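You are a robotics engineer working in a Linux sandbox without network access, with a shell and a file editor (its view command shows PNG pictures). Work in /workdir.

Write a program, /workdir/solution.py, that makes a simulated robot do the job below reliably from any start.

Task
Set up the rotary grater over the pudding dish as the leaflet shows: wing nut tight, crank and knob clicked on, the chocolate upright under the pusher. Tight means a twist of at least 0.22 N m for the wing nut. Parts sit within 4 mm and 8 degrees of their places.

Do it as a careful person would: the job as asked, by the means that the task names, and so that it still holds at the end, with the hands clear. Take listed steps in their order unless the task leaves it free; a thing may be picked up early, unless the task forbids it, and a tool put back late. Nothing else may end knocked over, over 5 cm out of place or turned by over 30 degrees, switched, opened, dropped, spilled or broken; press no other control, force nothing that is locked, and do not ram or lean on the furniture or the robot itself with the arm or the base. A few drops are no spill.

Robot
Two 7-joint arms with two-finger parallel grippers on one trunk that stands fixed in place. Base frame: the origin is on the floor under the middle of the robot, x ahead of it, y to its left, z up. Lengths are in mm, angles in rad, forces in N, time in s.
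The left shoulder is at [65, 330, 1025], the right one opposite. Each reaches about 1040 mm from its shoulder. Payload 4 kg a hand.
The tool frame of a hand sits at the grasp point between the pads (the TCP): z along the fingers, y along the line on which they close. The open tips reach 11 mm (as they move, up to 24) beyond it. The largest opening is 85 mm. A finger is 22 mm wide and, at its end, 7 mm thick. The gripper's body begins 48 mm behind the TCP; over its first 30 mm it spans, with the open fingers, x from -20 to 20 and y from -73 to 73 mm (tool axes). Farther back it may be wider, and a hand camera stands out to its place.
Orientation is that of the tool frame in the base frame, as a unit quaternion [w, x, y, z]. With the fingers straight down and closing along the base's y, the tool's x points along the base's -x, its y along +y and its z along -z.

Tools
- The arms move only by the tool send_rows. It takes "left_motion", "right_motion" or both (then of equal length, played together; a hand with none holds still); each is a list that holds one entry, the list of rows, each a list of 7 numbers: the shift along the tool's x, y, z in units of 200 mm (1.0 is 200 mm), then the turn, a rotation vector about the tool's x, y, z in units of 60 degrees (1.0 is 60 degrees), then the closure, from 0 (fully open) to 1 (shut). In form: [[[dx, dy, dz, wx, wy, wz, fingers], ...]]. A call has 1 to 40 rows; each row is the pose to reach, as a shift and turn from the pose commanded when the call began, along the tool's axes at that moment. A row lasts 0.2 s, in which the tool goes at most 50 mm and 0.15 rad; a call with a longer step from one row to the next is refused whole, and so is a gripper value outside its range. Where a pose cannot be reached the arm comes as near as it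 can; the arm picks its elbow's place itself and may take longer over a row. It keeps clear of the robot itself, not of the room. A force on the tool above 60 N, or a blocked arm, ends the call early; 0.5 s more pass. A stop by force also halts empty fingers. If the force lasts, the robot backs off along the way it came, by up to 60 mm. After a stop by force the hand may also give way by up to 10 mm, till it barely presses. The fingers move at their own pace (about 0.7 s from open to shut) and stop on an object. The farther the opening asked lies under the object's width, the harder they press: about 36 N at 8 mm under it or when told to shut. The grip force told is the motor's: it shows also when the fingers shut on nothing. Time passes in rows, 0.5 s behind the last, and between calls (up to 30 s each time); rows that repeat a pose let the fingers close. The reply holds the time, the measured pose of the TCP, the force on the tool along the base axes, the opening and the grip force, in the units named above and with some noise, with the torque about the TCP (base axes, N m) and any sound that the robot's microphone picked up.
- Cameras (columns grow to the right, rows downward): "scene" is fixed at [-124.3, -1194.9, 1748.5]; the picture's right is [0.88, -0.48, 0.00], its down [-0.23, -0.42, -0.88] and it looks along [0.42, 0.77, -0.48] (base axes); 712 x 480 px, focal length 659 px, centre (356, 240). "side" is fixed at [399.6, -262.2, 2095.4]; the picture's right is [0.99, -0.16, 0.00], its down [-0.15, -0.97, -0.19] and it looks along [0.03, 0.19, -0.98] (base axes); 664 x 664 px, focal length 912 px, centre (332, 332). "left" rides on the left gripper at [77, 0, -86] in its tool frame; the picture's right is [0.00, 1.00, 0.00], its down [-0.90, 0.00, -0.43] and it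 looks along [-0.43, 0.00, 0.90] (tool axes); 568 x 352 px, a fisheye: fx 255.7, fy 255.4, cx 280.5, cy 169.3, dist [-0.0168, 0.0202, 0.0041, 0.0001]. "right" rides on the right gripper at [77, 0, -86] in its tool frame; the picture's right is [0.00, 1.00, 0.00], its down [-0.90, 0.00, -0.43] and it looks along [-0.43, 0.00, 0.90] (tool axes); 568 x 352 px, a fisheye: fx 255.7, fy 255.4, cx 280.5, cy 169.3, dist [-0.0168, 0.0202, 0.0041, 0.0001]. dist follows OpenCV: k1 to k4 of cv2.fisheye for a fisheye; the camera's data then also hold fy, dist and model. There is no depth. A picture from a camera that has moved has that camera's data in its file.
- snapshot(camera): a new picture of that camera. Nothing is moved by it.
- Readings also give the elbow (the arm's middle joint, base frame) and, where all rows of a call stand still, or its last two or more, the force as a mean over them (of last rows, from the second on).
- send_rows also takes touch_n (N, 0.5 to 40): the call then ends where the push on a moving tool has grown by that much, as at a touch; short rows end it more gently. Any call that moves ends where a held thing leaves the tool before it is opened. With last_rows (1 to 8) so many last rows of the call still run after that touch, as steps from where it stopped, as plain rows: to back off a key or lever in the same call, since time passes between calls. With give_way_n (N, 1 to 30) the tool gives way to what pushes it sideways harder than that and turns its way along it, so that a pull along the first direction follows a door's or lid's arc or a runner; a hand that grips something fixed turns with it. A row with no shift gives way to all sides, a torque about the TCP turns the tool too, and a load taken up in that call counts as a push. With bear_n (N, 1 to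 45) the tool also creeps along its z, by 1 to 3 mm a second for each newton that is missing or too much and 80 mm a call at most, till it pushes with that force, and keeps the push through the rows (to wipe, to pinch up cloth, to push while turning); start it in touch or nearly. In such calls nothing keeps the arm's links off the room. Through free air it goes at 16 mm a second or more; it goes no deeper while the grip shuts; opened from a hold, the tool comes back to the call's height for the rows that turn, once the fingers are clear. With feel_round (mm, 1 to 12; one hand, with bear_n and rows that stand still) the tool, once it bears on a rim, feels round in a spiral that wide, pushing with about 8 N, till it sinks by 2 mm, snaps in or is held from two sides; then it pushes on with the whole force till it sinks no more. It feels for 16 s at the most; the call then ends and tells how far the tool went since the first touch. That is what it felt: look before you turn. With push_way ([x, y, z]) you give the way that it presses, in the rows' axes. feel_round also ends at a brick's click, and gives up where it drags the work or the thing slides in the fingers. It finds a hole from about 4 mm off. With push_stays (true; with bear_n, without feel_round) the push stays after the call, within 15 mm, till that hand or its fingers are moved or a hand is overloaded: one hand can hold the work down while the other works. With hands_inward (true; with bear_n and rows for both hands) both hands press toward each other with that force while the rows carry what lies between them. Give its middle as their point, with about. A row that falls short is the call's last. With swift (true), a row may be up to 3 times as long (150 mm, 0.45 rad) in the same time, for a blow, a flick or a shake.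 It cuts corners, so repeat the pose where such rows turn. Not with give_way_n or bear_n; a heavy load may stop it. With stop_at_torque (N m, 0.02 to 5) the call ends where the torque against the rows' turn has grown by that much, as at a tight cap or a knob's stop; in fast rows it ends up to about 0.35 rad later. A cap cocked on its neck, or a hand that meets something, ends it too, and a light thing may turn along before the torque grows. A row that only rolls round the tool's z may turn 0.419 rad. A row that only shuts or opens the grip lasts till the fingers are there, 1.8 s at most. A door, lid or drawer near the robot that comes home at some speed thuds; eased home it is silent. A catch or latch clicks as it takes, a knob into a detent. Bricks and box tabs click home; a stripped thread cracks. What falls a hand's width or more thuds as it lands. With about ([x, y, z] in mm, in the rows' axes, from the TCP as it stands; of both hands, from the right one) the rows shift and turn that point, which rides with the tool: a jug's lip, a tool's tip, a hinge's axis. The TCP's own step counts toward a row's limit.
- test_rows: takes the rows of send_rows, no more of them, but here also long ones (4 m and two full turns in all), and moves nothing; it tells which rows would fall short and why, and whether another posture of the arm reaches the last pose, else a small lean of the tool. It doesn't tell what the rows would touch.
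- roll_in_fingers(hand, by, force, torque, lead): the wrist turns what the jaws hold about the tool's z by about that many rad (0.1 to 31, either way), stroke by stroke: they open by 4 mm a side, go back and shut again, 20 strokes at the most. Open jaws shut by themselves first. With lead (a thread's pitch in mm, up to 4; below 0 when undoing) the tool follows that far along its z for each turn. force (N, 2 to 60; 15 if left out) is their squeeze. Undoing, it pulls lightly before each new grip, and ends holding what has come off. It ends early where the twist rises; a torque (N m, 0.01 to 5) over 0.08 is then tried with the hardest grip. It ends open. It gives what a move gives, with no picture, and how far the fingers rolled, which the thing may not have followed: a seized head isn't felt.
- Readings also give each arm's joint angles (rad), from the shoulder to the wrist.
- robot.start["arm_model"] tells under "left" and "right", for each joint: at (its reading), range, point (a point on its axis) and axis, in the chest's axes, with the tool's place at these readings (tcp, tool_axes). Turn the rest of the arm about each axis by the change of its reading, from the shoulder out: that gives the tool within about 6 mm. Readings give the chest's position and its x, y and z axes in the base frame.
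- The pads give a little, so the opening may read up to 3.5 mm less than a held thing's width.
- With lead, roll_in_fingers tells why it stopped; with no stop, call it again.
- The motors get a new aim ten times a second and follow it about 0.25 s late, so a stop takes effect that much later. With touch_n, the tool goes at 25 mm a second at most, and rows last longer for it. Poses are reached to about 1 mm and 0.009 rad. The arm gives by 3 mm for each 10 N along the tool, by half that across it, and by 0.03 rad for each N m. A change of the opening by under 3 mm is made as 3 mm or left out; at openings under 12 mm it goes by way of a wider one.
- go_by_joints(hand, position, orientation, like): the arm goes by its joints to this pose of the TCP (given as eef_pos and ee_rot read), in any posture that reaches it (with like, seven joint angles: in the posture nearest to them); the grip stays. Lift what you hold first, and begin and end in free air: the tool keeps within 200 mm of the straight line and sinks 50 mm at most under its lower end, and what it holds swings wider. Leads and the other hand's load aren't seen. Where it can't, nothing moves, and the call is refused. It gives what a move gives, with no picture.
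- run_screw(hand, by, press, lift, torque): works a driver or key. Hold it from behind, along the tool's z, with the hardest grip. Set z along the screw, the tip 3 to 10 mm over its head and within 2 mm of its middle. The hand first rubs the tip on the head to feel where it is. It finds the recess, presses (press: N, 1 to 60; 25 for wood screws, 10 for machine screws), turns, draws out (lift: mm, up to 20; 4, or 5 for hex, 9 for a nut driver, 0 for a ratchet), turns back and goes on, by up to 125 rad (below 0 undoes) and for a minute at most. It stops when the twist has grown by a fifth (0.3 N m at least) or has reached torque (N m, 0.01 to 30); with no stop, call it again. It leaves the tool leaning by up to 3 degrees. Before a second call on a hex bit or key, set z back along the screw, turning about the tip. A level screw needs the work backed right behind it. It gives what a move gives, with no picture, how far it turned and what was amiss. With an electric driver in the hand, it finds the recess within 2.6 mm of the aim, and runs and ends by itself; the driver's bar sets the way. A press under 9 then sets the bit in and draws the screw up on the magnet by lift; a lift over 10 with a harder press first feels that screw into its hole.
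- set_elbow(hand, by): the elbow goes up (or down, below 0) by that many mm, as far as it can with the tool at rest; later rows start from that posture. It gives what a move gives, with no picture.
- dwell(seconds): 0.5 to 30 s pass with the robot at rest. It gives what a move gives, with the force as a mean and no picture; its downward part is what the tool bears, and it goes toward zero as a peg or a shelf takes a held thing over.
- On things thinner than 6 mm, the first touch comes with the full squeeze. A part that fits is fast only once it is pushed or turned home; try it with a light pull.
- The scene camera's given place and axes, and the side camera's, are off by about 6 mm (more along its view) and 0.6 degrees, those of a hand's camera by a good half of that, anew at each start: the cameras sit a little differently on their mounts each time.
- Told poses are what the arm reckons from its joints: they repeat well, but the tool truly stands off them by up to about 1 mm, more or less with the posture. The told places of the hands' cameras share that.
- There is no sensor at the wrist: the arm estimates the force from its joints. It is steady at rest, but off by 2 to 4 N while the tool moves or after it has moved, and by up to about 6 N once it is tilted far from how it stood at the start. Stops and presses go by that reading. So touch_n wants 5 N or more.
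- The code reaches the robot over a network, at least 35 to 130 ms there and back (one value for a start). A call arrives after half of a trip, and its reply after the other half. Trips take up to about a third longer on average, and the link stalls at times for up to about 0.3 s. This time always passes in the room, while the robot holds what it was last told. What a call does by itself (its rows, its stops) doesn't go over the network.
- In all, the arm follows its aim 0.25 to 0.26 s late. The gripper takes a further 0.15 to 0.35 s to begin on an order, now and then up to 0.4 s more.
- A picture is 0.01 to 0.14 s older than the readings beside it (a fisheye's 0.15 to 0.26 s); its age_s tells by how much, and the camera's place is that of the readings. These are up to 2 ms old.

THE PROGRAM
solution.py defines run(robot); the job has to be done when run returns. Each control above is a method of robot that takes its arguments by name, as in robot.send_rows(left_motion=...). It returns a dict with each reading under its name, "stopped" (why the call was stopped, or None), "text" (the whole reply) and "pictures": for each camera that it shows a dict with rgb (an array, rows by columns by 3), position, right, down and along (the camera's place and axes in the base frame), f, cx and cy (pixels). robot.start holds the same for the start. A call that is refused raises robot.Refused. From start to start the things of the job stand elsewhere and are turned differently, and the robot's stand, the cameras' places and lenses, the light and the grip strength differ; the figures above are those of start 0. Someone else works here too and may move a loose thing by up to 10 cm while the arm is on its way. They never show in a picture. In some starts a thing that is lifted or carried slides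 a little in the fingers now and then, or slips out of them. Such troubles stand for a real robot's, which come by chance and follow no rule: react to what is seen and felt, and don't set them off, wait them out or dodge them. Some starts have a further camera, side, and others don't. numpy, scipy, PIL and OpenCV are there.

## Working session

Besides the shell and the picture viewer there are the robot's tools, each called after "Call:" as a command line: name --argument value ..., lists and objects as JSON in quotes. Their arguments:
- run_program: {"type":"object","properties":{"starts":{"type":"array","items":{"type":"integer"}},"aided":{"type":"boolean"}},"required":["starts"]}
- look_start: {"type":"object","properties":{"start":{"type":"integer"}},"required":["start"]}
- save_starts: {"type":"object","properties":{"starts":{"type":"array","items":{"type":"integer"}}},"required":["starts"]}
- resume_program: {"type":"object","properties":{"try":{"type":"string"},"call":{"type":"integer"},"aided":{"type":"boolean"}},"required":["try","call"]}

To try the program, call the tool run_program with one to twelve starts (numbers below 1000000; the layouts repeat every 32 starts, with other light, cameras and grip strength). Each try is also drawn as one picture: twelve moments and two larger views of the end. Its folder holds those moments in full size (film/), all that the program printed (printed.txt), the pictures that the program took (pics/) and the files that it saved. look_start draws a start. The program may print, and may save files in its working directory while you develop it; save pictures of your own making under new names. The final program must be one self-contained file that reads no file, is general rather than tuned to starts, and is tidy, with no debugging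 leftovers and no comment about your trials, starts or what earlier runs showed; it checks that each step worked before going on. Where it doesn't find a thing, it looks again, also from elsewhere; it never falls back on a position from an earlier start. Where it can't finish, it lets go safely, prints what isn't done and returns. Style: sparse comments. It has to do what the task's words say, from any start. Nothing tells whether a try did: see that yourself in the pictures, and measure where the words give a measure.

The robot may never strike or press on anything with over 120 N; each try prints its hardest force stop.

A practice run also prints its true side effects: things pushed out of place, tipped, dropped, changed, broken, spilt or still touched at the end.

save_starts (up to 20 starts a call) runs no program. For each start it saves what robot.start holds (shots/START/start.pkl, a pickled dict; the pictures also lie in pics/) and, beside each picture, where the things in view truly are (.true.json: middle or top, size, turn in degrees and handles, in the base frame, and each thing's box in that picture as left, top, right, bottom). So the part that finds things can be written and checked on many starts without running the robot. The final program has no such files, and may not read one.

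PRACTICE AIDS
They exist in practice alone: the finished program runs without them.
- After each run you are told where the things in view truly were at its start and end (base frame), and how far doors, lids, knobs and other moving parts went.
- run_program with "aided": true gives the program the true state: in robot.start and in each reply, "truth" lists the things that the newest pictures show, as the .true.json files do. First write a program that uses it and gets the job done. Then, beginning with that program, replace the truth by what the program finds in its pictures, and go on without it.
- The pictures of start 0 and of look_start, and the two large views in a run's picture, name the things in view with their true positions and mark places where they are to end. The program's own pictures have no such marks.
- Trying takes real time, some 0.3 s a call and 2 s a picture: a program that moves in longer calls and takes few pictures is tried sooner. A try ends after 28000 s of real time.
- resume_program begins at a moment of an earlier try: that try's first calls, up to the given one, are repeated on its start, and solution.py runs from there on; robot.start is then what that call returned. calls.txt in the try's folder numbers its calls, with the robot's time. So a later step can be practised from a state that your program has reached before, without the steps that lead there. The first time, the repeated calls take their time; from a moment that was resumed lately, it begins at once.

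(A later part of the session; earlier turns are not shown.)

Call:
run_program --starts '[136,139,140,141,142,143,144,145,146,147,148,149]'

```text
start 136: the program ran to its end; ended at 977 s after 517 calls; force stops 0; side effects: none; picture: runs/062_start136/film.png
truly, at the start (base frame, mm): grater base middle [554.0, -70.0, 927.0], turned -89.0 degrees; grater housing middle [494.0, 109.0, 965.0], turned 46.0 degrees; thick washer middle [438.0, -141.0, 904.0], turned -169.0 degrees; pudding dish middle [614.0, 146.0, 918.0], turned -146.0 degrees; grater drum middle [695.0, 5.0, 929.0], turned -99.0 degrees; grater hopper middle [693.0, -99.0, 920.0], turned -100.0 degrees; chocolate chunk middle [700.0, -237.0, 915.0], turned -153.0 degrees; grater pusher middle [639.0, -265.0, 928.0], turned 107.0 degrees; wing nut middle [480.0, -197.0, 909.0], turned -76.0 degrees; grater crank middle [564.0, -233.0, 915.0], turned -13.0 degrees; crank knob middle [440.0, -70.0, 912.0], turned 110.0 degrees; drum rest middle [695.0, 8.0, 906.0], turned -90.0 degrees; top left drawer unit drawer middle [628.0, -42.0, 780.0], slid to 0.0 (shut 0.0, open 470.0); grater leaflet middle [853.0, -40.0, 1033.0], turned -88.0 degrees
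truly, at the end (base frame, mm): grater base middle [552.0, -71.0, 927.0], turned -88.0 degrees; grater housing middle [547.0, -104.0, 983.0], turned -88.0 degrees; thick washer middle [512.0, -102.0, 929.0], turned 103.0 degrees; pudding dish middle [567.0, -33.0, 927.0], turned 110.0 degrees; grater drum middle [569.0, -102.0, 1007.0], turned -178.0 degrees; grater hopper middle [569.0, -100.0, 1057.0], turned -88.0 degrees; chocolate chunk middle [568.0, -100.0, 1044.0], turned -178.0 degrees; grater pusher middle [570.0, -100.0, 1087.0], turned 92.0 degrees; wing nut middle [511.0, -102.0, 942.0], turned -142.0 degrees; grater crank middle [571.0, -149.0, 984.0], turned 0.0 degrees; crank knob middle [572.0, -161.0, 956.0], turned -178.0 degrees; fridge door middle [361.0, 531.0, 1262.0], turned to 0.0 degrees (shut 0.0, open 112.0); oven mode dial middle [385.0, -429.0, 808.0], turned to 0.0 degrees (shut 0.0, open 270.0)
truly, parts that move: top left drawer unit drawer slides from 0 (shut) to 470 (open) mm: 0 at the start, 0 to 0 on the way, 0 at the end; oven mode dial turns from 0 (shut) to 270 (open) degrees: 0 at the start, 0 to 0 on the way, 0 at the end; second left drawer unit drawer slides from 0 (shut) to 470 (open) mm: 0 at the start, 0 to 0 on the way, 0 at the end; fridge door turns from 0 (shut) to 112 (open) degrees: 0 at the start, 0 to 0 on the way, 0 at the end; front left knob turns from 0 (shut) to 160 (open) degrees: 0 at the start, 0 to 0 on the way, 0 at the end; back left knob turns from 0 (shut) to 160 (open) degrees: 0 at the start, 0 to 0 on the way, 0 at the end
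the grater is set up

start 139: the program ran to its end; ended at 1032 s after 546 calls; force stops 1, the hardest at 60 N; side effects: none; picture: runs/062_start139/film.png
truly, at the start (base frame, mm): grater base middle [487.0, 20.0, 927.0], turned -89.0 degrees; grater housing middle [392.0, 191.0, 965.0], turned -164.0 degrees; thick washer middle [674.0, 124.0, 904.0], turned -155.0 degrees; pudding dish middle [662.0, 211.0, 918.0], turned -166.0 degrees; grater drum middle [658.0, 40.0, 929.0], turned -64.0 degrees; grater hopper middle [461.0, -177.0, 920.0], turned -97.0 degrees; chocolate chunk middle [559.0, -149.0, 915.0], turned 116.0 degrees; grater pusher middle [642.0, -129.0, 928.0], turned 104.0 degrees; wing nut middle [406.0, -153.0, 909.0], turned 86.0 degrees; grater crank middle [601.0, -199.0, 915.0], turned -178.0 degrees; crank knob middle [585.0, -73.0, 912.0], turned 90.0 degrees; small burner cap middle [569.0, -402.0, 931.0], turned -90.0 degrees; small burner crown middle [569.0, -402.0, 923.0], turned -90.0 degrees; pan support middle [569.0, -402.0, 931.0], turned -90.0 degrees; front left knob middle [443.0, -474.0, 921.0], turned to 0.0 degrees (shut 0.0, open 160.0); drum rest middle [656.0, 42.0, 906.0], turned -56.0 degrees
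truly, at the end (base frame, mm): grater base middle [485.0, 19.0, 927.0], turned -90.0 degrees; grater housing middle [478.0, -13.0, 983.0], turned -90.0 degrees; thick washer middle [444.0, -11.0, 929.0], turned 105.0 degrees; pudding dish middle [500.0, 57.0, 927.0], turned 66.0 degrees; grater drum middle [500.0, -12.0, 1007.0], turned 0.0 degrees; grater hopper middle [501.0, -11.0, 1057.0], turned -90.0 degrees; chocolate chunk middle [500.0, -14.0, 1045.0], turned 90.0 degrees; grater pusher middle [502.0, -11.0, 1088.0], turned 90.0 degrees; wing nut middle [443.0, -11.0, 942.0], turned 24.0 degrees; grater crank middle [501.0, -59.0, 984.0], turned -61.0 degrees; crank knob middle [501.0, -72.0, 956.0], turned 6.0 degrees; fridge door middle [311.0, 581.0, 1262.0], turned to 0.0 degrees (shut 0.0, open 112.0); oven mode dial middle [335.0, -379.0, 808.0], turned to 0.0 degrees (shut 0.0, open 270.0); front left knob middle [443.0, -474.0, 921.0], turned to 0.0 degrees (shut 0.0, open 160.0); back left knob middle [443.0, -527.0, 921.0], turned to 0.0 degrees (shut 0.0, open 160.0)
truly, parts that move: front left knob turns from 0 (shut) to 160 (open) degrees: 0 at the start, 0 to 0 on the way, 0 at the end; oven mode dial turns from 0 (shut) to 270 (open) degrees: 0 at the start, 0 to 0 on the way, 0 at the end; back left knob turns from 0 (shut) to 160 (open) degrees: 0 at the start, 0 to 0 on the way, 0 at the end; top left drawer unit drawer slides from 0 (shut) to 470 (open) mm: 0 at the start, 0 to 0 on the way, 0 at the end; fridge door turns from 0 (shut) to 112 (open) degrees: 0 at the start, 0 to 0 on the way, 0 at the end; second left drawer unit drawer slides from 0 (shut) to 470 (open) mm: 0 at the start, 0 to 0 on the way, 0 at the end
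trying again: stopped (left hand): the force on the tool passed its limit at 60 N (the readings are from after the stop); the commanded pose is now the measured one
the grater is set up

start 140: the program ran to its end; ended at 1028 s after 560 calls; force stops 0; side effects: none; picture: runs/062_start140/film.png
truly, at the start (base frame, mm): grater base middle [499.0, 118.0, 927.0], turned -90.0 degrees; grater housing middle [425.0, 272.0, 965.0], turned 73.0 degrees; thick washer middle [416.0, 347.0, 904.0], turned 68.0 degrees; pudding dish middle [561.0, 276.0, 918.0], turned -104.0 degrees; grater drum middle [649.0, 206.0, 929.0], turned -94.0 degrees; grater hopper middle [629.0, -60.0, 920.0], turned 123.0 degrees; chocolate chunk middle [641.0, 325.0, 915.0], turned -136.0 degrees; grater pusher middle [670.0, 114.0, 928.0], turned 142.0 degrees; wing nut middle [605.0, 75.0, 909.0], turned 91.0 degrees; grater crank middle [514.0, -75.0, 915.0], turned -66.0 degrees; crank knob middle [406.0, -67.0, 912.0], turned -159.0 degrees; small burner cap middle [569.0, -302.0, 931.0], turned -90.0 degrees; small burner crown middle [569.0, -302.0, 923.0], turned -90.0 degrees; pan support middle [569.0, -302.0, 931.0], turned -90.0 degrees; front left knob middle [443.0, -374.0, 921.0], turned to 0.0 degrees (shut 0.0, open 160.0); oven mode dial middle [335.0, -279.0, 808.0], turned to 0.0 degrees (shut 0.0, open 270.0)
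truly, at the end (base frame, mm): grater base middle [498.0, 118.0, 927.0], turned -91.0 degrees; grater housing middle [491.0, 86.0, 983.0], turned -91.0 degrees; thick washer middle [455.0, 88.0, 929.0], turned -34.0 degrees; pudding dish middle [514.0, 156.0, 927.0], turned -160.0 degrees; grater drum middle [513.0, 87.0, 1007.0], turned 179.0 degrees; grater hopper middle [513.0, 88.0, 1057.0], turned 90.0 degrees; chocolate chunk middle [514.0, 89.0, 1045.0], turned 176.0 degrees; grater pusher middle [515.0, 88.0, 1087.0], turned 90.0 degrees; wing nut middle [455.0, 88.0, 942.0], turned 153.0 degrees; grater crank middle [513.0, 40.0, 984.0], turned -8.0 degrees; crank knob middle [513.0, 28.0, 956.0], turned 179.0 degrees; front left knob middle [443.0, -374.0, 921.0], turned to 0.0 degrees (shut 0.0, open 160.0); oven mode dial middle [335.0, -279.0, 808.0], turned to 0.0 degrees (shut 0.0, open 270.0); back left knob middle [443.0, -427.0, 921.0], turned to 0.0 degrees (shut 0.0, open 160.0); fridge door middle [311.0, 681.0, 1262.0], turned to 0.0 degrees (shut 0.0, open 112.0)
truly, parts that move: front left knob turns from 0 (shut) to 160 (open) degrees: 0 at the start, 0 to 0 on the way, 0 at the end; oven mode dial turns from 0 (shut) to 270 (open) degrees: 0 at the start, 0 to 0 on the way, 0 at the end; back left knob turns from 0 (shut) to 160 (open) degrees: 0 at the start, 0 to 0 on the way, 0 at the end; fridge door turns from 0 (shut) to 112 (open) degrees: 0 at the start, 0 to 0 on the way, 0 at the end; top left drawer unit drawer slides from 0 (shut) to 470 (open) mm: 0 at the start, 0 to 0 on the way, 0 at the end; second left drawer unit drawer slides from 0 (shut) to 470 (open) mm: 0 at the start, 0 to 0 on the way, 0 at the end
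the grater is set up

start 141: the program ran to its end; ended at 1088 s after 564 calls; force stops 0; side effects: none; picture: runs/062_start141/film.png
truly, at the start (base frame, mm): grater base middle [499.0, 18.0, 927.0], turned -90.0 degrees; grater housing middle [474.0, 184.0, 965.0], turned -146.0 degrees; thick washer middle [615.0, 1.0, 904.0], turned 94.0 degrees; pudding dish middle [635.0, 208.0, 918.0], turned -90.0 degrees; grater drum middle [612.0, 106.0, 929.0], turned -103.0 degrees; grater hopper middle [558.0, -125.0, 920.0], turned 176.0 degrees; chocolate chunk middle [681.0, 135.0, 915.0], turned 13.0 degrees; grater pusher middle [656.0, -119.0, 928.0], turned 114.0 degrees; wing nut middle [557.0, 223.0, 909.0], turned -97.0 degrees; grater crank middle [464.0, -190.0, 915.0], turned 90.0 degrees; crank knob middle [513.0, -209.0, 912.0], turned 137.0 degrees; drum rest middle [612.0, 109.0, 906.0], turned -95.0 degrees; small burner cap middle [569.0, -402.0, 931.0], turned -90.0 degrees; small burner crown middle [569.0, -402.0, 923.0], turned -90.0 degrees; pan support middle [569.0, -402.0, 931.0], turned -90.0 degrees; top left drawer unit drawer middle [578.0, 8.0, 780.0], slid to 0.0 (shut 0.0, open 470.0)
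truly, at the end (base frame, mm): grater base middle [498.0, 17.0, 927.0], turned -90.0 degrees; grater housing middle [491.0, -15.0, 983.0], turned -90.0 degrees; thick washer middle [456.0, -13.0, 929.0], turned -29.0 degrees; pudding dish middle [513.0, 54.0, 927.0], turned 144.0 degrees; grater drum middle [513.0, -14.0, 1007.0], turned -1.0 degrees; grater hopper middle [513.0, -12.0, 1057.0], turned -91.0 degrees; chocolate chunk middle [511.0, -11.0, 1045.0], turned -2.0 degrees; grater pusher middle [511.0, -12.0, 1088.0], turned 89.0 degrees; wing nut middle [456.0, -13.0, 942.0], turned 165.0 degrees; grater crank middle [515.0, -61.0, 984.0], turned -5.0 degrees; crank knob middle [517.0, -73.0, 957.0], turned -180.0 degrees; fridge door middle [311.0, 581.0, 1262.0], turned to 0.0 degrees (shut 0.0, open 112.0); oven mode dial middle [335.0, -379.0, 808.0], turned to 0.0 degrees (shut 0.0, open 270.0); front left knob middle [443.0, -474.0, 921.0], turned to 0.0 degrees (shut 0.0, open 160.0); back left knob middle [443.0, -527.0, 921.0], turned to 0.0 degrees (shut 0.0, open 160.0)
truly, parts that move: top left drawer unit drawer slides from 0 (shut) to 470 (open) mm: 0 at the start, 0 to 0 on the way, 0 at the end; front left knob turns from 0 (shut) to 160 (open) degrees: 0 at the start, 0 to 0 on the way, 0 at the end; oven mode dial turns from 0 (shut) to 270 (open) degrees: 0 at the start, 0 to 0 on the way, 0 at the end; fridge door turns from 0 (shut) to 112 (open) degrees: 0 at the start, 0 to 0 on the way, 0 at the end; back left knob turns from 0 (shut) to 160 (open) degrees: 0 at the start, 0 to 0 on the way, 0 at the end; second left drawer unit drawer slides from 0 (shut) to 470 (open) mm: 0 at the start, 0 to 0 on the way, 0 at the end
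trying again: the wing nut isn't tight yet
the grater is set up

start 142: the program ran to its end; ended at 758 s after 363 calls; force stops 0; side effects: none; picture: runs/062_start142/film.png
truly, at the start (base frame, mm): grater base middle [528.0, 22.0, 927.0], turned -90.0 degrees; grater housing middle [518.0, 180.0, 965.0], turned 114.0 degrees; thick washer middle [629.0, -105.0, 904.0], turned 132.0 degrees; pudding dish middle [635.0, 205.0, 918.0], turned -85.0 degrees; grater drum middle [676.0, 92.0, 929.0], turned -107.0 degrees; grater hopper middle [467.0, -145.0, 920.0], turned 152.0 degrees; chocolate chunk middle [692.0, 8.0, 915.0], turned -20.0 degrees; grater pusher middle [693.0, -196.0, 928.0], turned 49.0 degrees; wing nut middle [431.0, -32.0, 909.0], turned -163.0 degrees; grater crank middle [553.0, -143.0, 915.0], turned 52.0 degrees; crank knob middle [627.0, -28.0, 912.0], turned -75.0 degrees; small burner cap middle [619.0, -402.0, 931.0], turned -90.0 degrees; front left knob middle [493.0, -474.0, 921.0], turned to 0.0 degrees (shut 0.0, open 160.0); small burner crown middle [619.0, -402.0, 923.0], turned -90.0 degrees; pan support middle [619.0, -402.0, 931.0], turned -90.0 degrees; oven mode dial middle [385.0, -379.0, 808.0], turned to 0.0 degrees (shut 0.0, open 270.0)
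truly, at the end (base frame, mm): grater base middle [532.0, -13.0, 927.0], turned -89.0 degrees; grater housing middle [522.0, -11.0, 983.0], turned -90.0 degrees; thick washer middle [493.0, -5.0, 929.0], turned 39.0 degrees; pudding dish middle [635.0, 205.0, 918.0], turned -85.0 degrees; grater drum middle [676.0, 92.0, 929.0], turned -107.0 degrees; grater hopper middle [467.0, -145.0, 920.0], turned 152.0 degrees; chocolate chunk middle [692.0, 8.0, 915.0], turned -20.0 degrees; grater pusher middle [693.0, -196.0, 928.0], turned 49.0 degrees; wing nut middle [415.0, -103.0, 909.0], turned -162.0 degrees; grater crank middle [553.0, -143.0, 915.0], turned 52.0 degrees; crank knob middle [441.0, -234.0, 912.0], turned 154.0 degrees; fridge door middle [361.0, 581.0, 1262.0], turned to 0.0 degrees (shut 0.0, open 112.0); oven mode dial middle [385.0, -379.0, 808.0], turned to 0.0 degrees (shut 0.0, open 270.0); front left knob middle [493.0, -474.0, 921.0], turned to 0.0 degrees (shut 0.0, open 160.0)
truly, parts that move: front left knob turns from 0 (shut) to 160 (open) degrees: 0 at the start, 0 to 0 on the way, 0 at the end; oven mode dial turns from 0 (shut) to 270 (open) degrees: 0 at the start, 0 to 0 on the way, 0 at the end; back left knob turns from 0 (shut) to 160 (open) degrees: 0 at the start, 0 to 0 on the way, 0 at the end; fridge door turns from 0 (shut) to 112 (open) degrees: 0 at the start, 0 to 0 on the way, 0 at the end; top left drawer unit drawer slides from 0 (shut) to 470 (open) mm: 0 at the start, 0 to 0 on the way, 0 at the end; second left drawer unit drawer slides from 0 (shut) to 470 (open) mm: 0 at the start, 0 to 0 on the way, 0 at the end
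trying again: the wing nut isn't tight yet
trying again: the wing nut isn't tight yet
trying again: the wing nut isn't tight yet
trying again: the wing nut isn't tight yet
trying again: the wing nut isn't tight yet
trying again: the wing nut isn't tight yet
trying again: the wing nut isn't tight yet
trying again: the wing nut isn't tight yet
trying again: the wing nut isn't tight yet
trying again: the wing nut isn't tight yet
giving up: too many things went wrong
not done: the dish isn't mounted; the drum isn't mounted; the crank isn't mounted; the knob isn't mounted; the hopper isn't mounted; the chocolate isn't mounted; the pusher isn't mounted; the wing nut isn't tight

start 143: the program ran to its end; ended at 1055 s after 558 calls; force stops 0; side effects: none; picture: runs/062_start143/film.png
truly, at the start (base frame, mm): grater base middle [496.0, 2.0, 927.0], turned -89.0 degrees; grater housing middle [467.0, 194.0, 965.0], turned -25.0 degrees; thick washer middle [370.0, 110.0, 904.0], turned 80.0 degrees; pudding dish middle [667.0, 214.0, 918.0], turned 80.0 degrees; grater drum middle [644.0, 63.0, 929.0], turned -94.0 degrees; grater hopper middle [619.0, -43.0, 920.0], turned -175.0 degrees; chocolate chunk middle [586.0, 123.0, 915.0], turned 94.0 degrees; grater pusher middle [489.0, -189.0, 928.0], turned 168.0 degrees; wing nut middle [634.0, -101.0, 909.0], turned -94.0 degrees; grater crank middle [405.0, -130.0, 915.0], turned -175.0 degrees; crank knob middle [678.0, -168.0, 912.0], turned -19.0 degrees; drum rest middle [643.0, 66.0, 906.0], turned -85.0 degrees; top left drawer unit drawer middle [578.0, 8.0, 780.0], slid to 0.0 (shut 0.0, open 470.0); small burner cap middle [569.0, -402.0, 931.0], turned -90.0 degrees; front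 left knob middle [443.0, -474.0, 921.0], turned to 0.0 degrees (shut 0.0, open 160.0); small burner crown middle [569.0, -402.0, 923.0], turned -90.0 degrees
truly, at the end (base frame, mm): grater base middle [495.0, 1.0, 927.0], turned -91.0 degrees; grater housing middle [489.0, -32.0, 983.0], turned -92.0 degrees; thick washer middle [453.0, -29.0, 929.0], turned 50.0 degrees; pudding dish middle [511.0, 39.0, 927.0], turned -37.0 degrees; grater drum middle [511.0, -31.0, 1007.0], turned -13.0 degrees; grater hopper middle [511.0, -29.0, 1057.0], turned -91.0 degrees; chocolate chunk middle [513.0, -27.0, 1045.0], turned 85.0 degrees; grater pusher middle [512.0, -28.0, 1088.0], turned -91.0 degrees; wing nut middle [453.0, -29.0, 942.0], turned 147.0 degrees; grater crank middle [510.0, -78.0, 983.0], turned -8.0 degrees; crank knob middle [511.0, -90.0, 956.0], turned 130.0 degrees; fridge door middle [311.0, 581.0, 1262.0], turned to 0.0 degrees (shut 0.0, open 112.0); oven mode dial middle [335.0, -379.0, 808.0], turned to 0.0 degrees (shut 0.0, open 270.0); front left knob middle [443.0, -474.0, 921.0], turned to 0.0 degrees (shut 0.0, open 160.0); back left knob middle [443.0, -527.0, 921.0], turned to 0.0 degrees (shut 0.0, open 160.0)
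truly, parts that move: top left drawer unit drawer slides from 0 (shut) to 470 (open) mm: 0 at the start, 0 to 0 on the way, 0 at the end; front left knob turns from 0 (shut) to 160 (open) degrees: 0 at the start, 0 to 0 on the way, 0 at the end; oven mode dial turns from 0 (shut) to 270 (open) degrees: 0 at the start, 0 to 0 on the way, 0 at the end; back left knob turns from 0 (shut) to 160 (open) degrees: 0 at the start, 0 to 0 on the way, 0 at the end; fridge door turns from 0 (shut) to 112 (open) degrees: 0 at the start, 0 to 0 on the way, 0 at the end; second left drawer unit drawer slides from 0 (shut) to 470 (open) mm: 0 at the start, 0 to 0 on the way, 0 at the end
the grater is set up

start 144: the program ran to its end; ended at 1114 s after 601 calls; force stops 0; side effects: none; picture: runs/062_start144/film.png
truly, at the start (base frame, mm): grater base middle [475.0, 16.0, 927.0], turned -94.0 degrees; grater housing middle [518.0, 191.0, 965.0], turned 33.0 degrees; thick washer middle [436.0, 212.0, 904.0], turned 157.0 degrees; pudding dish middle [650.0, 212.0, 918.0], turned -81.0 degrees; grater drum middle [635.0, 96.0, 929.0], turned -85.0 degrees; grater hopper middle [391.0, -147.0, 920.0], turned -94.0 degrees; chocolate chunk middle [620.0, -7.0, 915.0], turned -128.0 degrees; grater pusher middle [585.0, -185.0, 928.0], turned -116.0 degrees; wing nut middle [451.0, -223.0, 909.0], turned -171.0 degrees; grater crank middle [649.0, -72.0, 915.0], turned 158.0 degrees; crank knob middle [526.0, -123.0, 912.0], turned 153.0 degrees; small burner cap middle [569.0, -402.0, 931.0], turned -90.0 degrees; small burner crown middle [569.0, -402.0, 923.0], turned -90.0 degrees; pan support middle [569.0, -402.0, 931.0], turned -90.0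 degrees; front left knob middle [443.0, -474.0, 921.0], turned to 0.0 degrees (shut 0.0, open 160.0); oven mode dial middle [335.0, -379.0, 808.0], turned to 0.0 degrees (shut 0.0, open 270.0)
truly, at the end (base frame, mm): grater base middle [473.0, 15.0, 927.0], turned -94.0 degrees; grater housing middle [465.0, -17.0, 983.0], turned -94.0 degrees; thick washer middle [429.0, -12.0, 929.0], turned 94.0 degrees; pudding dish middle [492.0, 51.0, 927.0], turned 169.0 degrees; grater drum middle [487.0, -17.0, 1007.0], turned -5.0 degrees; grater hopper middle [487.0, -15.0, 1057.0], turned -94.0 degrees; chocolate chunk middle [484.0, -16.0, 1045.0], turned -96.0 degrees; grater pusher middle [485.0, -16.0, 1088.0], turned -94.0 degrees; wing nut middle [429.0, -12.0, 942.0], turned -158.0 degrees; grater crank middle [484.0, -64.0, 984.0], turned -10.0 degrees; crank knob middle [485.0, -76.0, 956.0], turned 175.0 degrees; fridge door middle [311.0, 581.0, 1262.0], turned to 0.0 degrees (shut 0.0, open 112.0); oven mode dial middle [335.0, -379.0, 808.0], turned to 0.0 degrees (shut 0.0, open 270.0); front left knob middle [443.0, -474.0, 921.0], turned to 0.0 degrees (shut 0.0, open 160.0); back left knob middle [443.0, -527.0, 921.0], turned to 0.0 degrees (shut 0.0, open 160.0)
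truly, parts that move: front left knob turns from 0 (shut) to 160 (open) degrees: 0 at the start, 0 to 0 on the way, 0 at the end; oven mode dial turns from 0 (shut) to 270 (open) degrees: 0 at the start, 0 to 0 on the way, 0 at the end; fridge door turns from 0 (shut) to 112 (open) degrees: 0 at the start, 0 to 0 on the way, 0 at the end; back left knob turns from 0 (shut) to 160 (open) degrees: 0 at the start, 0 to 0 on the way, 0 at the end; top left drawer unit drawer slides from 0 (shut) to 470 (open) mm: 0 at the start, 0 to 0 on the way, 0 at the end; second left drawer unit drawer slides from 0 (shut) to 470 (open) mm: 0 at the start, 0 to 0 on the way, 0 at the end
trying again: the washer has slipped out of the fingers
the grater is set up

start 145: the program ran to its end; ended at 1168 s after 601 calls; force stops 0; side effects: none; picture: runs/062_start145/film.png
truly, at the start (base frame, mm): grater base middle [504.0, 15.0, 927.0], turned -88.0 degrees; grater housing middle [420.0, 185.0, 965.0], turned -18.0 degrees; thick washer middle [402.0, 20.0, 904.0], turned -25.0 degrees; pudding dish middle [570.0, 192.0, 918.0], turned 66.0 degrees; grater drum middle [660.0, 52.0, 929.0], turned -102.0 degrees; grater hopper middle [391.0, -155.0, 920.0], turned -101.0 degrees; chocolate chunk middle [376.0, -69.0, 915.0], turned 14.0 degrees; grater pusher middle [527.0, -155.0, 928.0], turned -29.0 degrees; wing nut middle [614.0, -199.0, 909.0], turned -1.0 degrees; grater crank middle [628.0, -110.0, 915.0], turned 23.0 degrees; crank knob middle [469.0, -169.0, 912.0], turned 160.0 degrees; small burner cap middle [569.0, -402.0, 931.0], turned -90.0 degrees; small burner crown middle [569.0, -402.0, 923.0], turned -90.0 degrees; pan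 support middle [569.0, -402.0, 931.0], turned -90.0 degrees; front left knob middle [443.0, -474.0, 921.0], turned to 0.0 degrees (shut 0.0, open 160.0); oven mode dial middle [335.0, -379.0, 808.0], turned to 0.0 degrees (shut 0.0, open 270.0)
truly, at the end (base frame, mm): grater base middle [502.0, 15.0, 927.0], turned -89.0 degrees; grater housing middle [496.0, -17.0, 983.0], turned -89.0 degrees; thick washer middle [461.0, -16.0, 929.0], turned -26.0 degrees; pudding dish middle [517.0, 52.0, 927.0], turned -64.0 degrees; grater drum middle [518.0, -15.0, 1007.0], turned -178.0 degrees; grater hopper middle [519.0, -14.0, 1057.0], turned -89.0 degrees; chocolate chunk middle [521.0, -15.0, 1045.0], turned 0.0 degrees; grater pusher middle [520.0, -13.0, 1088.0], turned -89.0 degrees; wing nut middle [461.0, -16.0, 942.0], turned -34.0 degrees; grater crank middle [516.0, -63.0, 984.0], turned -175.0 degrees; crank knob middle [514.0, -75.0, 957.0], turned 174.0 degrees; fridge door middle [311.0, 581.0, 1262.0], turned to 0.0 degrees (shut 0.0, open 112.0); oven mode dial middle [335.0, -379.0, 808.0], turned to 0.0 degrees (shut 0.0, open 270.0); front left knob middle [443.0, -474.0, 921.0], turned to 0.0 degrees (shut 0.0, open 160.0); back left knob middle [443.0, -527.0, 921.0], turned to 0.0 degrees (shut 0.0, open 160.0)
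truly, parts that move: front left knob turns from 0 (shut) to 160 (open) degrees: 0 at the start, 0 to 0 on the way, 0 at the end; oven mode dial turns from 0 (shut) to 270 (open) degrees: 0 at the start, 0 to 0 on the way, 0 at the end; back left knob turns from 0 (shut) to 160 (open) degrees: 0 at the start, 0 to 0 on the way, 0 at the end; top left drawer unit drawer slides from 0 (shut) to 470 (open) mm: 0 at the start, 0 to 0 on the way, 0 at the end; fridge door turns from 0 (shut) to 112 (open) degrees: 0 at the start, 0 to 0 on the way, 0 at the end; second left drawer unit drawer slides from 0 (shut) to 470 (open) mm: 0 at the start, 0 to 0 on the way, 0 at the end
the grater is set up

start 146: the program ran to its end; ended at 1255 s after 652 calls; force stops 0; side effects: none; picture: runs/062_start146/film.png
truly, at the start (base frame, mm): grater base middle [599.0, -82.0, 927.0], turned -90.0 degrees; grater housing middle [548.0, 92.0, 965.0], turned -133.0 degrees; thick washer middle [723.0, -146.0, 904.0], turned -3.0 degrees; pudding dish middle [768.0, 111.0, 918.0], turned 82.0 degrees; grater drum middle [670.0, 77.0, 929.0], turned -96.0 degrees; grater hopper middle [732.0, -301.0, 920.0], turned 74.0 degrees; chocolate chunk middle [784.0, -232.0, 915.0], turned 59.0 degrees; grater pusher middle [488.0, -278.0, 928.0], turned -106.0 degrees; wing nut middle [585.0, -218.0, 909.0], turned 154.0 degrees; grater crank middle [658.0, -290.0, 915.0], turned 64.0 degrees; crank knob middle [637.0, -225.0, 912.0], turned 176.0 degrees; fridge door middle [411.0, 481.0, 1262.0], turned to 0.0 degrees (shut 0.0, open 112.0); drum rest middle [670.0, 80.0, 906.0], turned -88.0 degrees; front left knob middle [543.0, -574.0, 921.0], turned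 to 0.0 degrees (shut 0.0, open 160.0); oven mode dial middle [435.0, -479.0, 808.0], turned to 0.0 degrees (shut 0.0, open 270.0)
truly, at the end (base frame, mm): grater base middle [596.0, -83.0, 927.0], turned -91.0 degrees; grater housing middle [589.0, -115.0, 983.0], turned -91.0 degrees; thick washer middle [553.0, -112.0, 929.0], turned -90.0 degrees; pudding dish middle [612.0, -46.0, 927.0], turned -49.0 degrees; grater drum middle [611.0, -113.0, 1007.0], turned -86.0 degrees; grater hopper middle [611.0, -112.0, 1057.0], turned 89.0 degrees; chocolate chunk middle [612.0, -113.0, 1045.0], turned 89.0 degrees; grater pusher middle [612.0, -113.0, 1088.0], turned -91.0 degrees; wing nut middle [553.0, -112.0, 942.0], turned 24.0 degrees; grater crank middle [611.0, -161.0, 983.0], turned -12.0 degrees; crank knob middle [612.0, -173.0, 956.0], turned 2.0 degrees; fridge door middle [411.0, 481.0, 1262.0], turned to 0.0 degrees (shut 0.0, open 112.0)
truly, parts that move: fridge door turns from 0 (shut) to 112 (open) degrees: 0 at the start, 0 to 0 on the way, 0 at the end; front left knob turns from 0 (shut) to 160 (open) degrees: 0 at the start, 0 to 0 on the way, 0 at the end; oven mode dial turns from 0 (shut) to 270 (open) degrees: 0 at the start, 0 to 0 on the way, 0 at the end; top left drawer unit drawer slides from 0 (shut) to 470 (open) mm: 0 at the start, 0 to 0 on the way, 0 at the end; second left drawer unit drawer slides from 0 (shut) to 470 (open) mm: 0 at the start, 0 to 0 on the way, 0 at the end; back left knob turns from 0 (shut) to 160 (open) degrees: 0 at the start, 0 to 0 on the way, 0 at the end
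trying again: the fingers have missed the drum
the grater is set up

start 147: the program ran to its end; ended at 1133 s after 597 calls; force stops 0; side effects: none; picture: runs/062_start147/film.png
truly, at the start (base frame, mm): grater base middle [499.0, 18.0, 927.0], turned -90.0 degrees; grater housing middle [483.0, 188.0, 965.0], turned -35.0 degrees; thick washer middle [407.0, -100.0, 904.0], turned 173.0 degrees; pudding dish middle [598.0, 210.0, 918.0], turned -93.0 degrees; grater drum middle [640.0, 107.0, 929.0], turned -100.0 degrees; grater hopper middle [653.0, -66.0, 920.0], turned -56.0 degrees; chocolate chunk middle [616.0, 25.0, 915.0], turned -49.0 degrees; grater pusher middle [650.0, -185.0, 928.0], turned -167.0 degrees; wing nut middle [385.0, 75.0, 909.0], turned 65.0 degrees; grater crank middle [520.0, -162.0, 915.0], turned 56.0 degrees; crank knob middle [454.0, -127.0, 912.0], turned -73.0 degrees; drum rest middle [640.0, 110.0, 906.0], turned -91.0 degrees; small burner cap middle [569.0, -402.0, 931.0], turned -90.0 degrees; small burner crown middle [569.0, -402.0, 923.0], turned -90.0 degrees; pan support middle [569.0, -402.0, 931.0], turned -90.0 degrees; front left knob middle [443.0, -474.0, 921.0], turned to 0.0 degrees (shut 0.0, open 160.0)
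truly, at the end (base frame, mm): grater base middle [498.0, 18.0, 927.0], turned -91.0 degrees; grater housing middle [491.0, -14.0, 983.0], turned -91.0 degrees; thick washer middle [456.0, -12.0, 929.0], turned 114.0 degrees; pudding dish middle [515.0, 55.0, 927.0], turned 111.0 degrees; grater drum middle [513.0, -13.0, 1007.0], turned -1.0 degrees; grater hopper middle [513.0, -13.0, 1057.0], turned -91.0 degrees; chocolate chunk middle [511.0, -13.0, 1044.0], turned -92.0 degrees; grater pusher middle [511.0, -12.0, 1087.0], turned -91.0 degrees; wing nut middle [455.0, -11.0, 942.0], turned -21.0 degrees; grater crank middle [513.0, -60.0, 984.0], turned -5.0 degrees; crank knob middle [513.0, -73.0, 956.0], turned -1.0 degrees; fridge door middle [311.0, 581.0, 1262.0], turned to 0.0 degrees (shut 0.0, open 112.0); oven mode dial middle [335.0, -379.0, 808.0], turned to 0.0 degrees (shut 0.0, open 270.0); front left knob middle [443.0, -474.0, 921.0], turned to 0.0 degrees (shut 0.0, open 160.0); back left knob middle [443.0, -527.0, 921.0], turned to 0.0 degrees (shut 0.0, open 160.0)
truly, parts that move: front left knob turns from 0 (shut) to 160 (open) degrees: 0 at the start, 0 to 0 on the way, 0 at the end; oven mode dial turns from 0 (shut) to 270 (open) degrees: 0 at the start, 0 to 0 on the way, 0 at the end; top left drawer unit drawer slides from 0 (shut) to 470 (open) mm: 0 at the start, 0 to 0 on the way, 0 at the end; back left knob turns from 0 (shut) to 160 (open) degrees: 0 at the start, 0 to 0 on the way, 0 at the end; fridge door turns from 0 (shut) to 112 (open) degrees: 0 at the start, 0 to 0 on the way, 0 at the end; second left drawer unit drawer slides from 0 (shut) to 470 (open) mm: 0 at the start, 0 to 0 on the way, 0 at the end
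trying again: the wing nut isn't tight yet
trying again: the knob lies otherwise than thought
trying again: the chocolate has shifted in the fingers
the grater is set up

start 148: the program ran to its end; ended at 1018 s after 565 calls; force stops 0; side effects: none; picture: runs/062_start148/film.png
truly, at the start (base frame, mm): grater base middle [551.0, 105.0, 927.0], turned -87.0 degrees; grater housing middle [553.0, 275.0, 965.0], turned -134.0 degrees; thick washer middle [440.0, 150.0, 904.0], turned 81.0 degrees; pudding dish middle [680.0, 308.0, 918.0], turned -95.0 degrees; grater drum middle [695.0, 199.0, 929.0], turned -85.0 degrees; grater hopper middle [482.0, -53.0, 920.0], turned -129.0 degrees; chocolate chunk middle [608.0, -128.0, 915.0], turned -54.0 degrees; grater pusher middle [702.0, -54.0, 928.0], turned 73.0 degrees; wing nut middle [580.0, -31.0, 909.0], turned -134.0 degrees; grater crank middle [671.0, 27.0, 915.0], turned 123.0 degrees; crank knob middle [447.0, 63.0, 912.0], turned -17.0 degrees; small burner cap middle [619.0, -302.0, 931.0], turned -90.0 degrees; small burner crown middle [619.0, -302.0, 923.0], turned -90.0 degrees; pan support middle [619.0, -302.0, 931.0], turned -90.0 degrees; front left knob middle [493.0, -374.0, 921.0], turned to 0.0 degrees (shut 0.0, open 160.0); oven mode dial middle [385.0, -279.0, 808.0], turned to 0.0 degrees (shut 0.0, open 270.0)
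truly, at the end (base frame, mm): grater base middle [549.0, 105.0, 927.0], turned -88.0 degrees; grater housing middle [544.0, 73.0, 983.0], turned -89.0 degrees; thick washer middle [508.0, 75.0, 929.0], turned 74.0 degrees; pudding dish middle [563.0, 143.0, 927.0], turned 136.0 degrees; grater drum middle [566.0, 75.0, 1007.0], turned 1.0 degrees; grater hopper middle [566.0, 76.0, 1057.0], turned -88.0 degrees; chocolate chunk middle [564.0, 77.0, 1045.0], turned 2.0 degrees; grater pusher middle [565.0, 77.0, 1088.0], turned 92.0 degrees; wing nut middle [508.0, 74.0, 942.0], turned 161.0 degrees; grater crank middle [569.0, 28.0, 984.0], turned -3.0 degrees; crank knob middle [571.0, 15.0, 956.0], turned -180.0 degrees; oven mode dial middle [385.0, -279.0, 808.0], turned to 0.0 degrees (shut 0.0, open 270.0); front left knob middle [493.0, -374.0, 921.0], turned to 0.0 degrees (shut 0.0, open 160.0); back left knob middle [493.0, -427.0, 921.0], turned to 0.0 degrees (shut 0.0, open 160.0)
truly, parts that move: front left knob turns from 0 (shut) to 160 (open) degrees: 0 at the start, 0 to 0 on the way, 0 at the end; oven mode dial turns from 0 (shut) to 270 (open) degrees: 0 at the start, 0 to 0 on the way, 0 at the end; back left knob turns from 0 (shut) to 160 (open) degrees: 0 at the start, 0 to 0 on the way, 0 at the end; top left drawer unit drawer slides from 0 (shut) to 470 (open) mm: 0 at the start, 0 to 0 on the way, 0 at the end; fridge door turns from 0 (shut) to 112 (open) degrees: 0 at the start, 0 to 0 on the way, 0 at the end; second left drawer unit drawer slides from 0 (shut) to 470 (open) mm: 0 at the start, 0 to 0 on the way, 0 at the end
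trying again: the pusher has slipped out of the fingers
the grater is set up

start 149: the program ran to its end; ended at 1407 s after 576 calls; force stops 0; side effects: none; picture: runs/062_start149/film.png
truly, at the start (base frame, mm): grater base middle [475.0, 1.0, 927.0], turned -100.0 degrees; grater housing middle [506.0, 171.0, 965.0], turned -111.0 degrees; thick washer middle [570.0, -137.0, 904.0], turned -120.0 degrees; pudding dish middle [657.0, 196.0, 918.0], turned -7.0 degrees; grater drum middle [654.0, 90.0, 929.0], turned -104.0 degrees; grater hopper middle [623.0, -203.0, 920.0], turned -41.0 degrees; chocolate chunk middle [484.0, -152.0, 915.0], turned -36.0 degrees; grater pusher middle [424.0, -153.0, 928.0], turned 160.0 degrees; wing nut middle [413.0, 209.0, 909.0], turned -174.0 degrees; grater crank middle [663.0, -92.0, 915.0], turned 94.0 degrees; crank knob middle [589.0, -67.0, 912.0], turned -137.0 degrees; drum rest middle [654.0, 93.0, 906.0], turned -96.0 degrees; small burner cap middle [569.0, -402.0, 931.0], turned -90.0 degrees; small burner crown middle [569.0, -402.0, 923.0], turned -90.0 degrees; pan support middle [569.0, -402.0, 931.0], turned -90.0 degrees; front left knob middle [443.0, -474.0, 921.0], turned to 0.0 degrees (shut 0.0, open 160.0)
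truly, at the end (base frame, mm): grater base middle [473.0, 1.0, 927.0], turned -100.0 degrees; grater housing middle [461.0, -30.0, 983.0], turned -100.0 degrees; thick washer middle [427.0, -21.0, 929.0], turned 167.0 degrees; pudding dish middle [495.0, 34.0, 927.0], turned -154.0 degrees; grater drum middle [483.0, -34.0, 1007.0], turned -11.0 degrees; grater hopper middle [623.0, -203.0, 920.0], turned -41.0 degrees; chocolate chunk middle [484.0, -152.0, 915.0], turned -36.0 degrees; grater pusher middle [424.0, -153.0, 928.0], turned 160.0 degrees; wing nut middle [426.0, -21.0, 942.0], turned 31.0 degrees; grater crank middle [705.0, -136.0, 915.0], turned 89.0 degrees; crank knob middle [589.0, -67.0, 912.0], turned -137.0 degrees; fridge door middle [311.0, 581.0, 1262.0], turned to 0.0 degrees (shut 0.0, open 112.0); oven mode dial middle [335.0, -379.0, 808.0], turned to 0.0 degrees (shut 0.0, open 270.0); front left knob middle [443.0, -474.0, 921.0], turned to 0.0 degrees (shut 0.0, open 160.0); back left knob middle [443.0, -527.0, 921.0], turned to 0.0 degrees (shut 0.0, open 160.0)
truly, parts that move: front left knob turns from 0 (shut) to 160 (open) degrees: 0 at the start, 0 to 0 on the way, 0 at the end; oven mode dial turns from 0 (shut) to 270 (open) degrees: 0 at the start, 0 to 0 on the way, 0 at the end; back left knob turns from 0 (shut) to 160 (open) degrees: 0 at the start, 0 to 0 on the way, 0 at the end; top left drawer unit drawer slides from 0 (shut) to 470 (open) mm: 0 at the start, 0 to 0 on the way, 0 at the end; fridge door turns from 0 (shut) to 112 (open) degrees: 0 at the start, 0 to 0 on the way, 0 at the end; second left drawer unit drawer slides from 0 (shut) to 470 (open) mm: 0 at the start, 0 to 0 on the way, 0 at the end
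trying again: the crank can't be seen where expected
giving up: can't find the crank
not done: the crank isn't mounted; the knob isn't mounted; the hopper isn't mounted; the chocolate isn't mounted; the pusher isn't mounted
```

```bash
cd /workdir; for s in 142 149 139; do echo == $s; ls runs/062_start$s/pics | grep png | tr '\n' ' '; done; grep -n "def tighten" -A62 solution.py; sed -n '/def find_missing/,/def locate(/p' solution.py; sed -n '/def recognise/,/def right_way_round/p' solution.py
```

```text
== 142
000_left.png 000_right.png 000_scene.png 000_side.png 014_left.png 018_left.png 021_left.png 038_right.png 041_right.png 045_right.png 049_right.png 052_right.png 056_right.png 064_right.png 083_right.png 094_right.png 105_left.png 123_left.png 131_left.png 141_right.png 155_right.png 162_right.png 174_left.png 185_left.png 192_left.png 206_right.png 272_right.png 284_right.png 310_left.png 329_right.png 349_left.png 360_left.png 379_right.png 389_right.png 400_right.png == 149
000_left.png 000_right.png 000_scene.png 000_side.png 011_left.png 020_left.png 026_left.png 038_right.png 041_right.png 045_right.png 049_right.png 055_right.png 059_right.png 067_right.png 080_right.png 088_right.png 098_right.png 112_right.png 120_right.png 131_left.png 145_left.png 153_left.png 163_right.png 302_left.png 320_left.png 327_left.png 332_left.png 344_left.png 353_left.png 368_right.png 374_right.png 377_right.png 381_right.png 385_right.png 391_right.png 401_right.png 411_right.png 416_right.png 420_right.png 432_left.png 435_left.png 438_left.png 446_left.png 457_right.png 461_right.png 469_right.png 476_right.png 485_right.png 491_right.png 494_right.png 497_right.png 501_right.png 507_right.png 512_right.png 520_right.png 528_right.png 532_right.png 541_right.png 548_right.png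 558_right.png 571_left.png 575_left.png 579_left.png 582_left.png 585_left.png 588_left.png 596_left.png 603_left.png 609_left.png 616_left.png 621_left.png 629_left.png == 139
000_left.png 000_right.png 000_scene.png 000_side.png 013_left.png 022_left.png 029_left.png 041_right.png 044_right.png 048_right.png 052_right.png 055_right.png 062_right.png 070_right.png 084_right.png 093_right.png 103_right.png 119_right.png 127_right.png 135_right.png 148_right.png 156_right.png 162_right.png 308_left.png 322_left.png 330_left.png 337_left.png 350_left.png 358_left.png 384_right.png 406_right.png 424_right.png 436_right.png 454_right.png 473_right.png 481_right.png 494_right.png 501_right.png 511_left.png 524_left.png 531_left.png 535_left.png 538_left.png 541_left.png 544_left.png 547_left.png 550_left.png 553_left.png 556_left.png 559_left.png 570_right.png 582_right.png 590_right.png 599_right.png 2298:    def tighten(self):
2299-        """Turn the wing nut stroke by stroke, taking it now by its hub, now by its wing tips."""
2300-        arm, tilt, posture = self.nut_postures()
2301-        self.busy = arm
2302-        self.park(self.other(arm))
2303-        arm.open_to(46)
2304-        self.travel(arm, wrench(self.at["base"], 0, tilt) @ shift(z=-45), posture)
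2305-        view = arm.look()
2306-        self.locate_assembly(view, self.at["nut"][:3, 3])
2307-        self.locate_wings(view)
2308-        hand, careful, on_tips = Wrench(arm, self.at["base"], tilt), False, 0
2309-        wings = heading((inv(hand.base) @ self.at["nut"])[:3, 0]) - 90
2310-        arm.go(hand.at(0), step=5, touch_n=12)
2311-        for _ in range(50):
2312-            wings, careful = (wings + SWING - 18) % 180 - SWING + 18, careful or self.screwed > 5.2 * 360
2313-            start = min(wings, SWING)
2314-            if self.space(arm).elbow_room(arm.q, hand.way(start) + [hand.at(s) for s in np.linspace(start, -SWING, 12)]) < 0:
2315-                self.setbacks["dish", arm] += 1
2316-                break
2317-            hand.grip(start)
2318-            if hand.upset:
2319-                hand.release()
2320-                break
2321-            on_tips = on_tips + 1 if careful and arm.opening > 25 else 0
2322-            if on_tips:  # under load the wing tips slide on the pads
2323-                stopped = hand.drive(start - 24, 6.5)
2324-            else:
2325-                stopped = hand.drive(-SWING, 12.5 if careful else 180)
2326-            lag, pried, strain = hand.lag(wings - start), hand.pried, hand.release()
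2327-            self.screwed += max(wings - hand.swing - lag, 0)
2328-            wings = hand.swing + lag
2329-            self.at["nut"] = hand.stud @ shift(z=max(20.6 - self.screwed / 360, 14.5)) @ turn(EZ, wings + 90)
2330-            careful = careful or (stopped or strain > TIGHT) and self.screwed > 4 * 360
2331-            if careful and not hand.upset:
2332-                self.tight = pried or strain > TIGHT and hand.holds_again(hand.swing - 5) or on_tips > 2 and hand.holds_again(-SWING - 2)
2333-            if self.tight or hand.upset:
2334-                break
2335-        arm.follow(hand.way(np.clip(hand.swing, -40, 40)))
2336-        arm.go(arm.T @ shift(z=-25), step=8)
2337-        self.withdraw(arm)
2338-        if hand.narrowest < 12 and self.screwed < 180:
2339-            view = arm.look()
2340-            self.locate_assembly(view, self.at["nut"][:3, 3])
2341-            self.confirm("nut", [view])
2342-        if not self.tight:
2343-            raise Trouble("the wing nut isn't tight yet") if self.screwed < 15 * 360 else Lost("the wing nut's thread doesn't take")
2344-
2345-    def turn_needed(self, spot):
2346-        """How far the base has to turn, at this spot, for its stud to face the robot and leave a wrist room to work it."""
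2347-        def room(facing):
2348-            tools = [wrench(pose(spot) @ turn(EZ, facing), swing, 40) for swing in (-SWING, SWING)]
2349-            return min(room_gap(self.walls, apply(T, -self.right.chain.hand * EZ)) for T in tools)
2350-
2351-        now = heading(self.at["base"][:3, 0])
2352-        if abs(wrap(now + 90)) < 35 and room(now) > 76:
2353-            return 0
2354-        return wrap(max(range(-90, -60, 7), key=lambda facing: min(room(facing), 103)) - now)
2355-
2356-    def turn_base(self):
2357-        """Slide the base round by its post; first clear the room for that."""
2358-        base, others = self.at["base"], {k: T for k, T in self.at.items() if k != "base"}
2359-        points, offsets = cloud(others), plane(np.arange(-24, 25, 4), np.arange(-24, 25, 4), 0).reshape(-1, 3)
2360-        spots = base[:3, 3] + offsets
    def find_missing(self):
        """Look for the missing things round where they were, then all over the counter."""
        spots = [centre(name, self.at[name])[:2] - self.corner for name in self.missing & set(self.at)]
        near = [(*np.clip(p + (0, 45 * np.sign(yaw)), 0, (260, 480)), yaw) for p in spots for yaw in (-70, 0, 70)]
        arm = self.left if near and self.parked(self.right) else self.right
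        rounds = [(arm, near), (self.other(arm), near), (self.right, SURVEY), (self.left, [(x, y, -yaw) for x, y, yaw in SURVEY])]
        views = []
        for arm, stops in rounds:
            if self.missing and stops:
                views = self.survey(arm, stops) + views[:6]
                for _ in range(2):
                    for name in self.recognise(views, LARGE + SMALL, any_way=True):
                        self.check_find(name) if name == "base" else self.examine(name)
        self.ruled_out.clear()

    def locate(self, view, name):
    def recognise(self, views, names, any_way=False):
        """Search the pictures for those of these things that are missing; gives how well each find matches."""
        names, finds = [name for name in names if name in self.missing], {}
        if not names or not views:
            return finds
        masked = {name: T for name, T in self.known().items() if name != "base" or not any_way}
        scan = Scan(views, self.corner + (-60, -46), self.corner + (316, 540), masked)
        for name in names:
            ways = [(k, 0) for k in range(len(rests(name)) if any_way or name == "knob" else 1)]
            ways += [(k, PLATE) for k, _ in ways if any_way and name != "base"]
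            match = max((search(scan, views, name, self.known(), way, self.ruled_out[name], 6) for way in ways), key=share)
            if match.share > 0.5:
                self.put(name, self.right_way_round(views, match.pose) if name == "base" else match.pose)
                finds[name] = match.share
                if name == "drum" and "rest" not in self.at:
                    self.note_rest()
        return finds

    def right_way_round(self, views, T):
```

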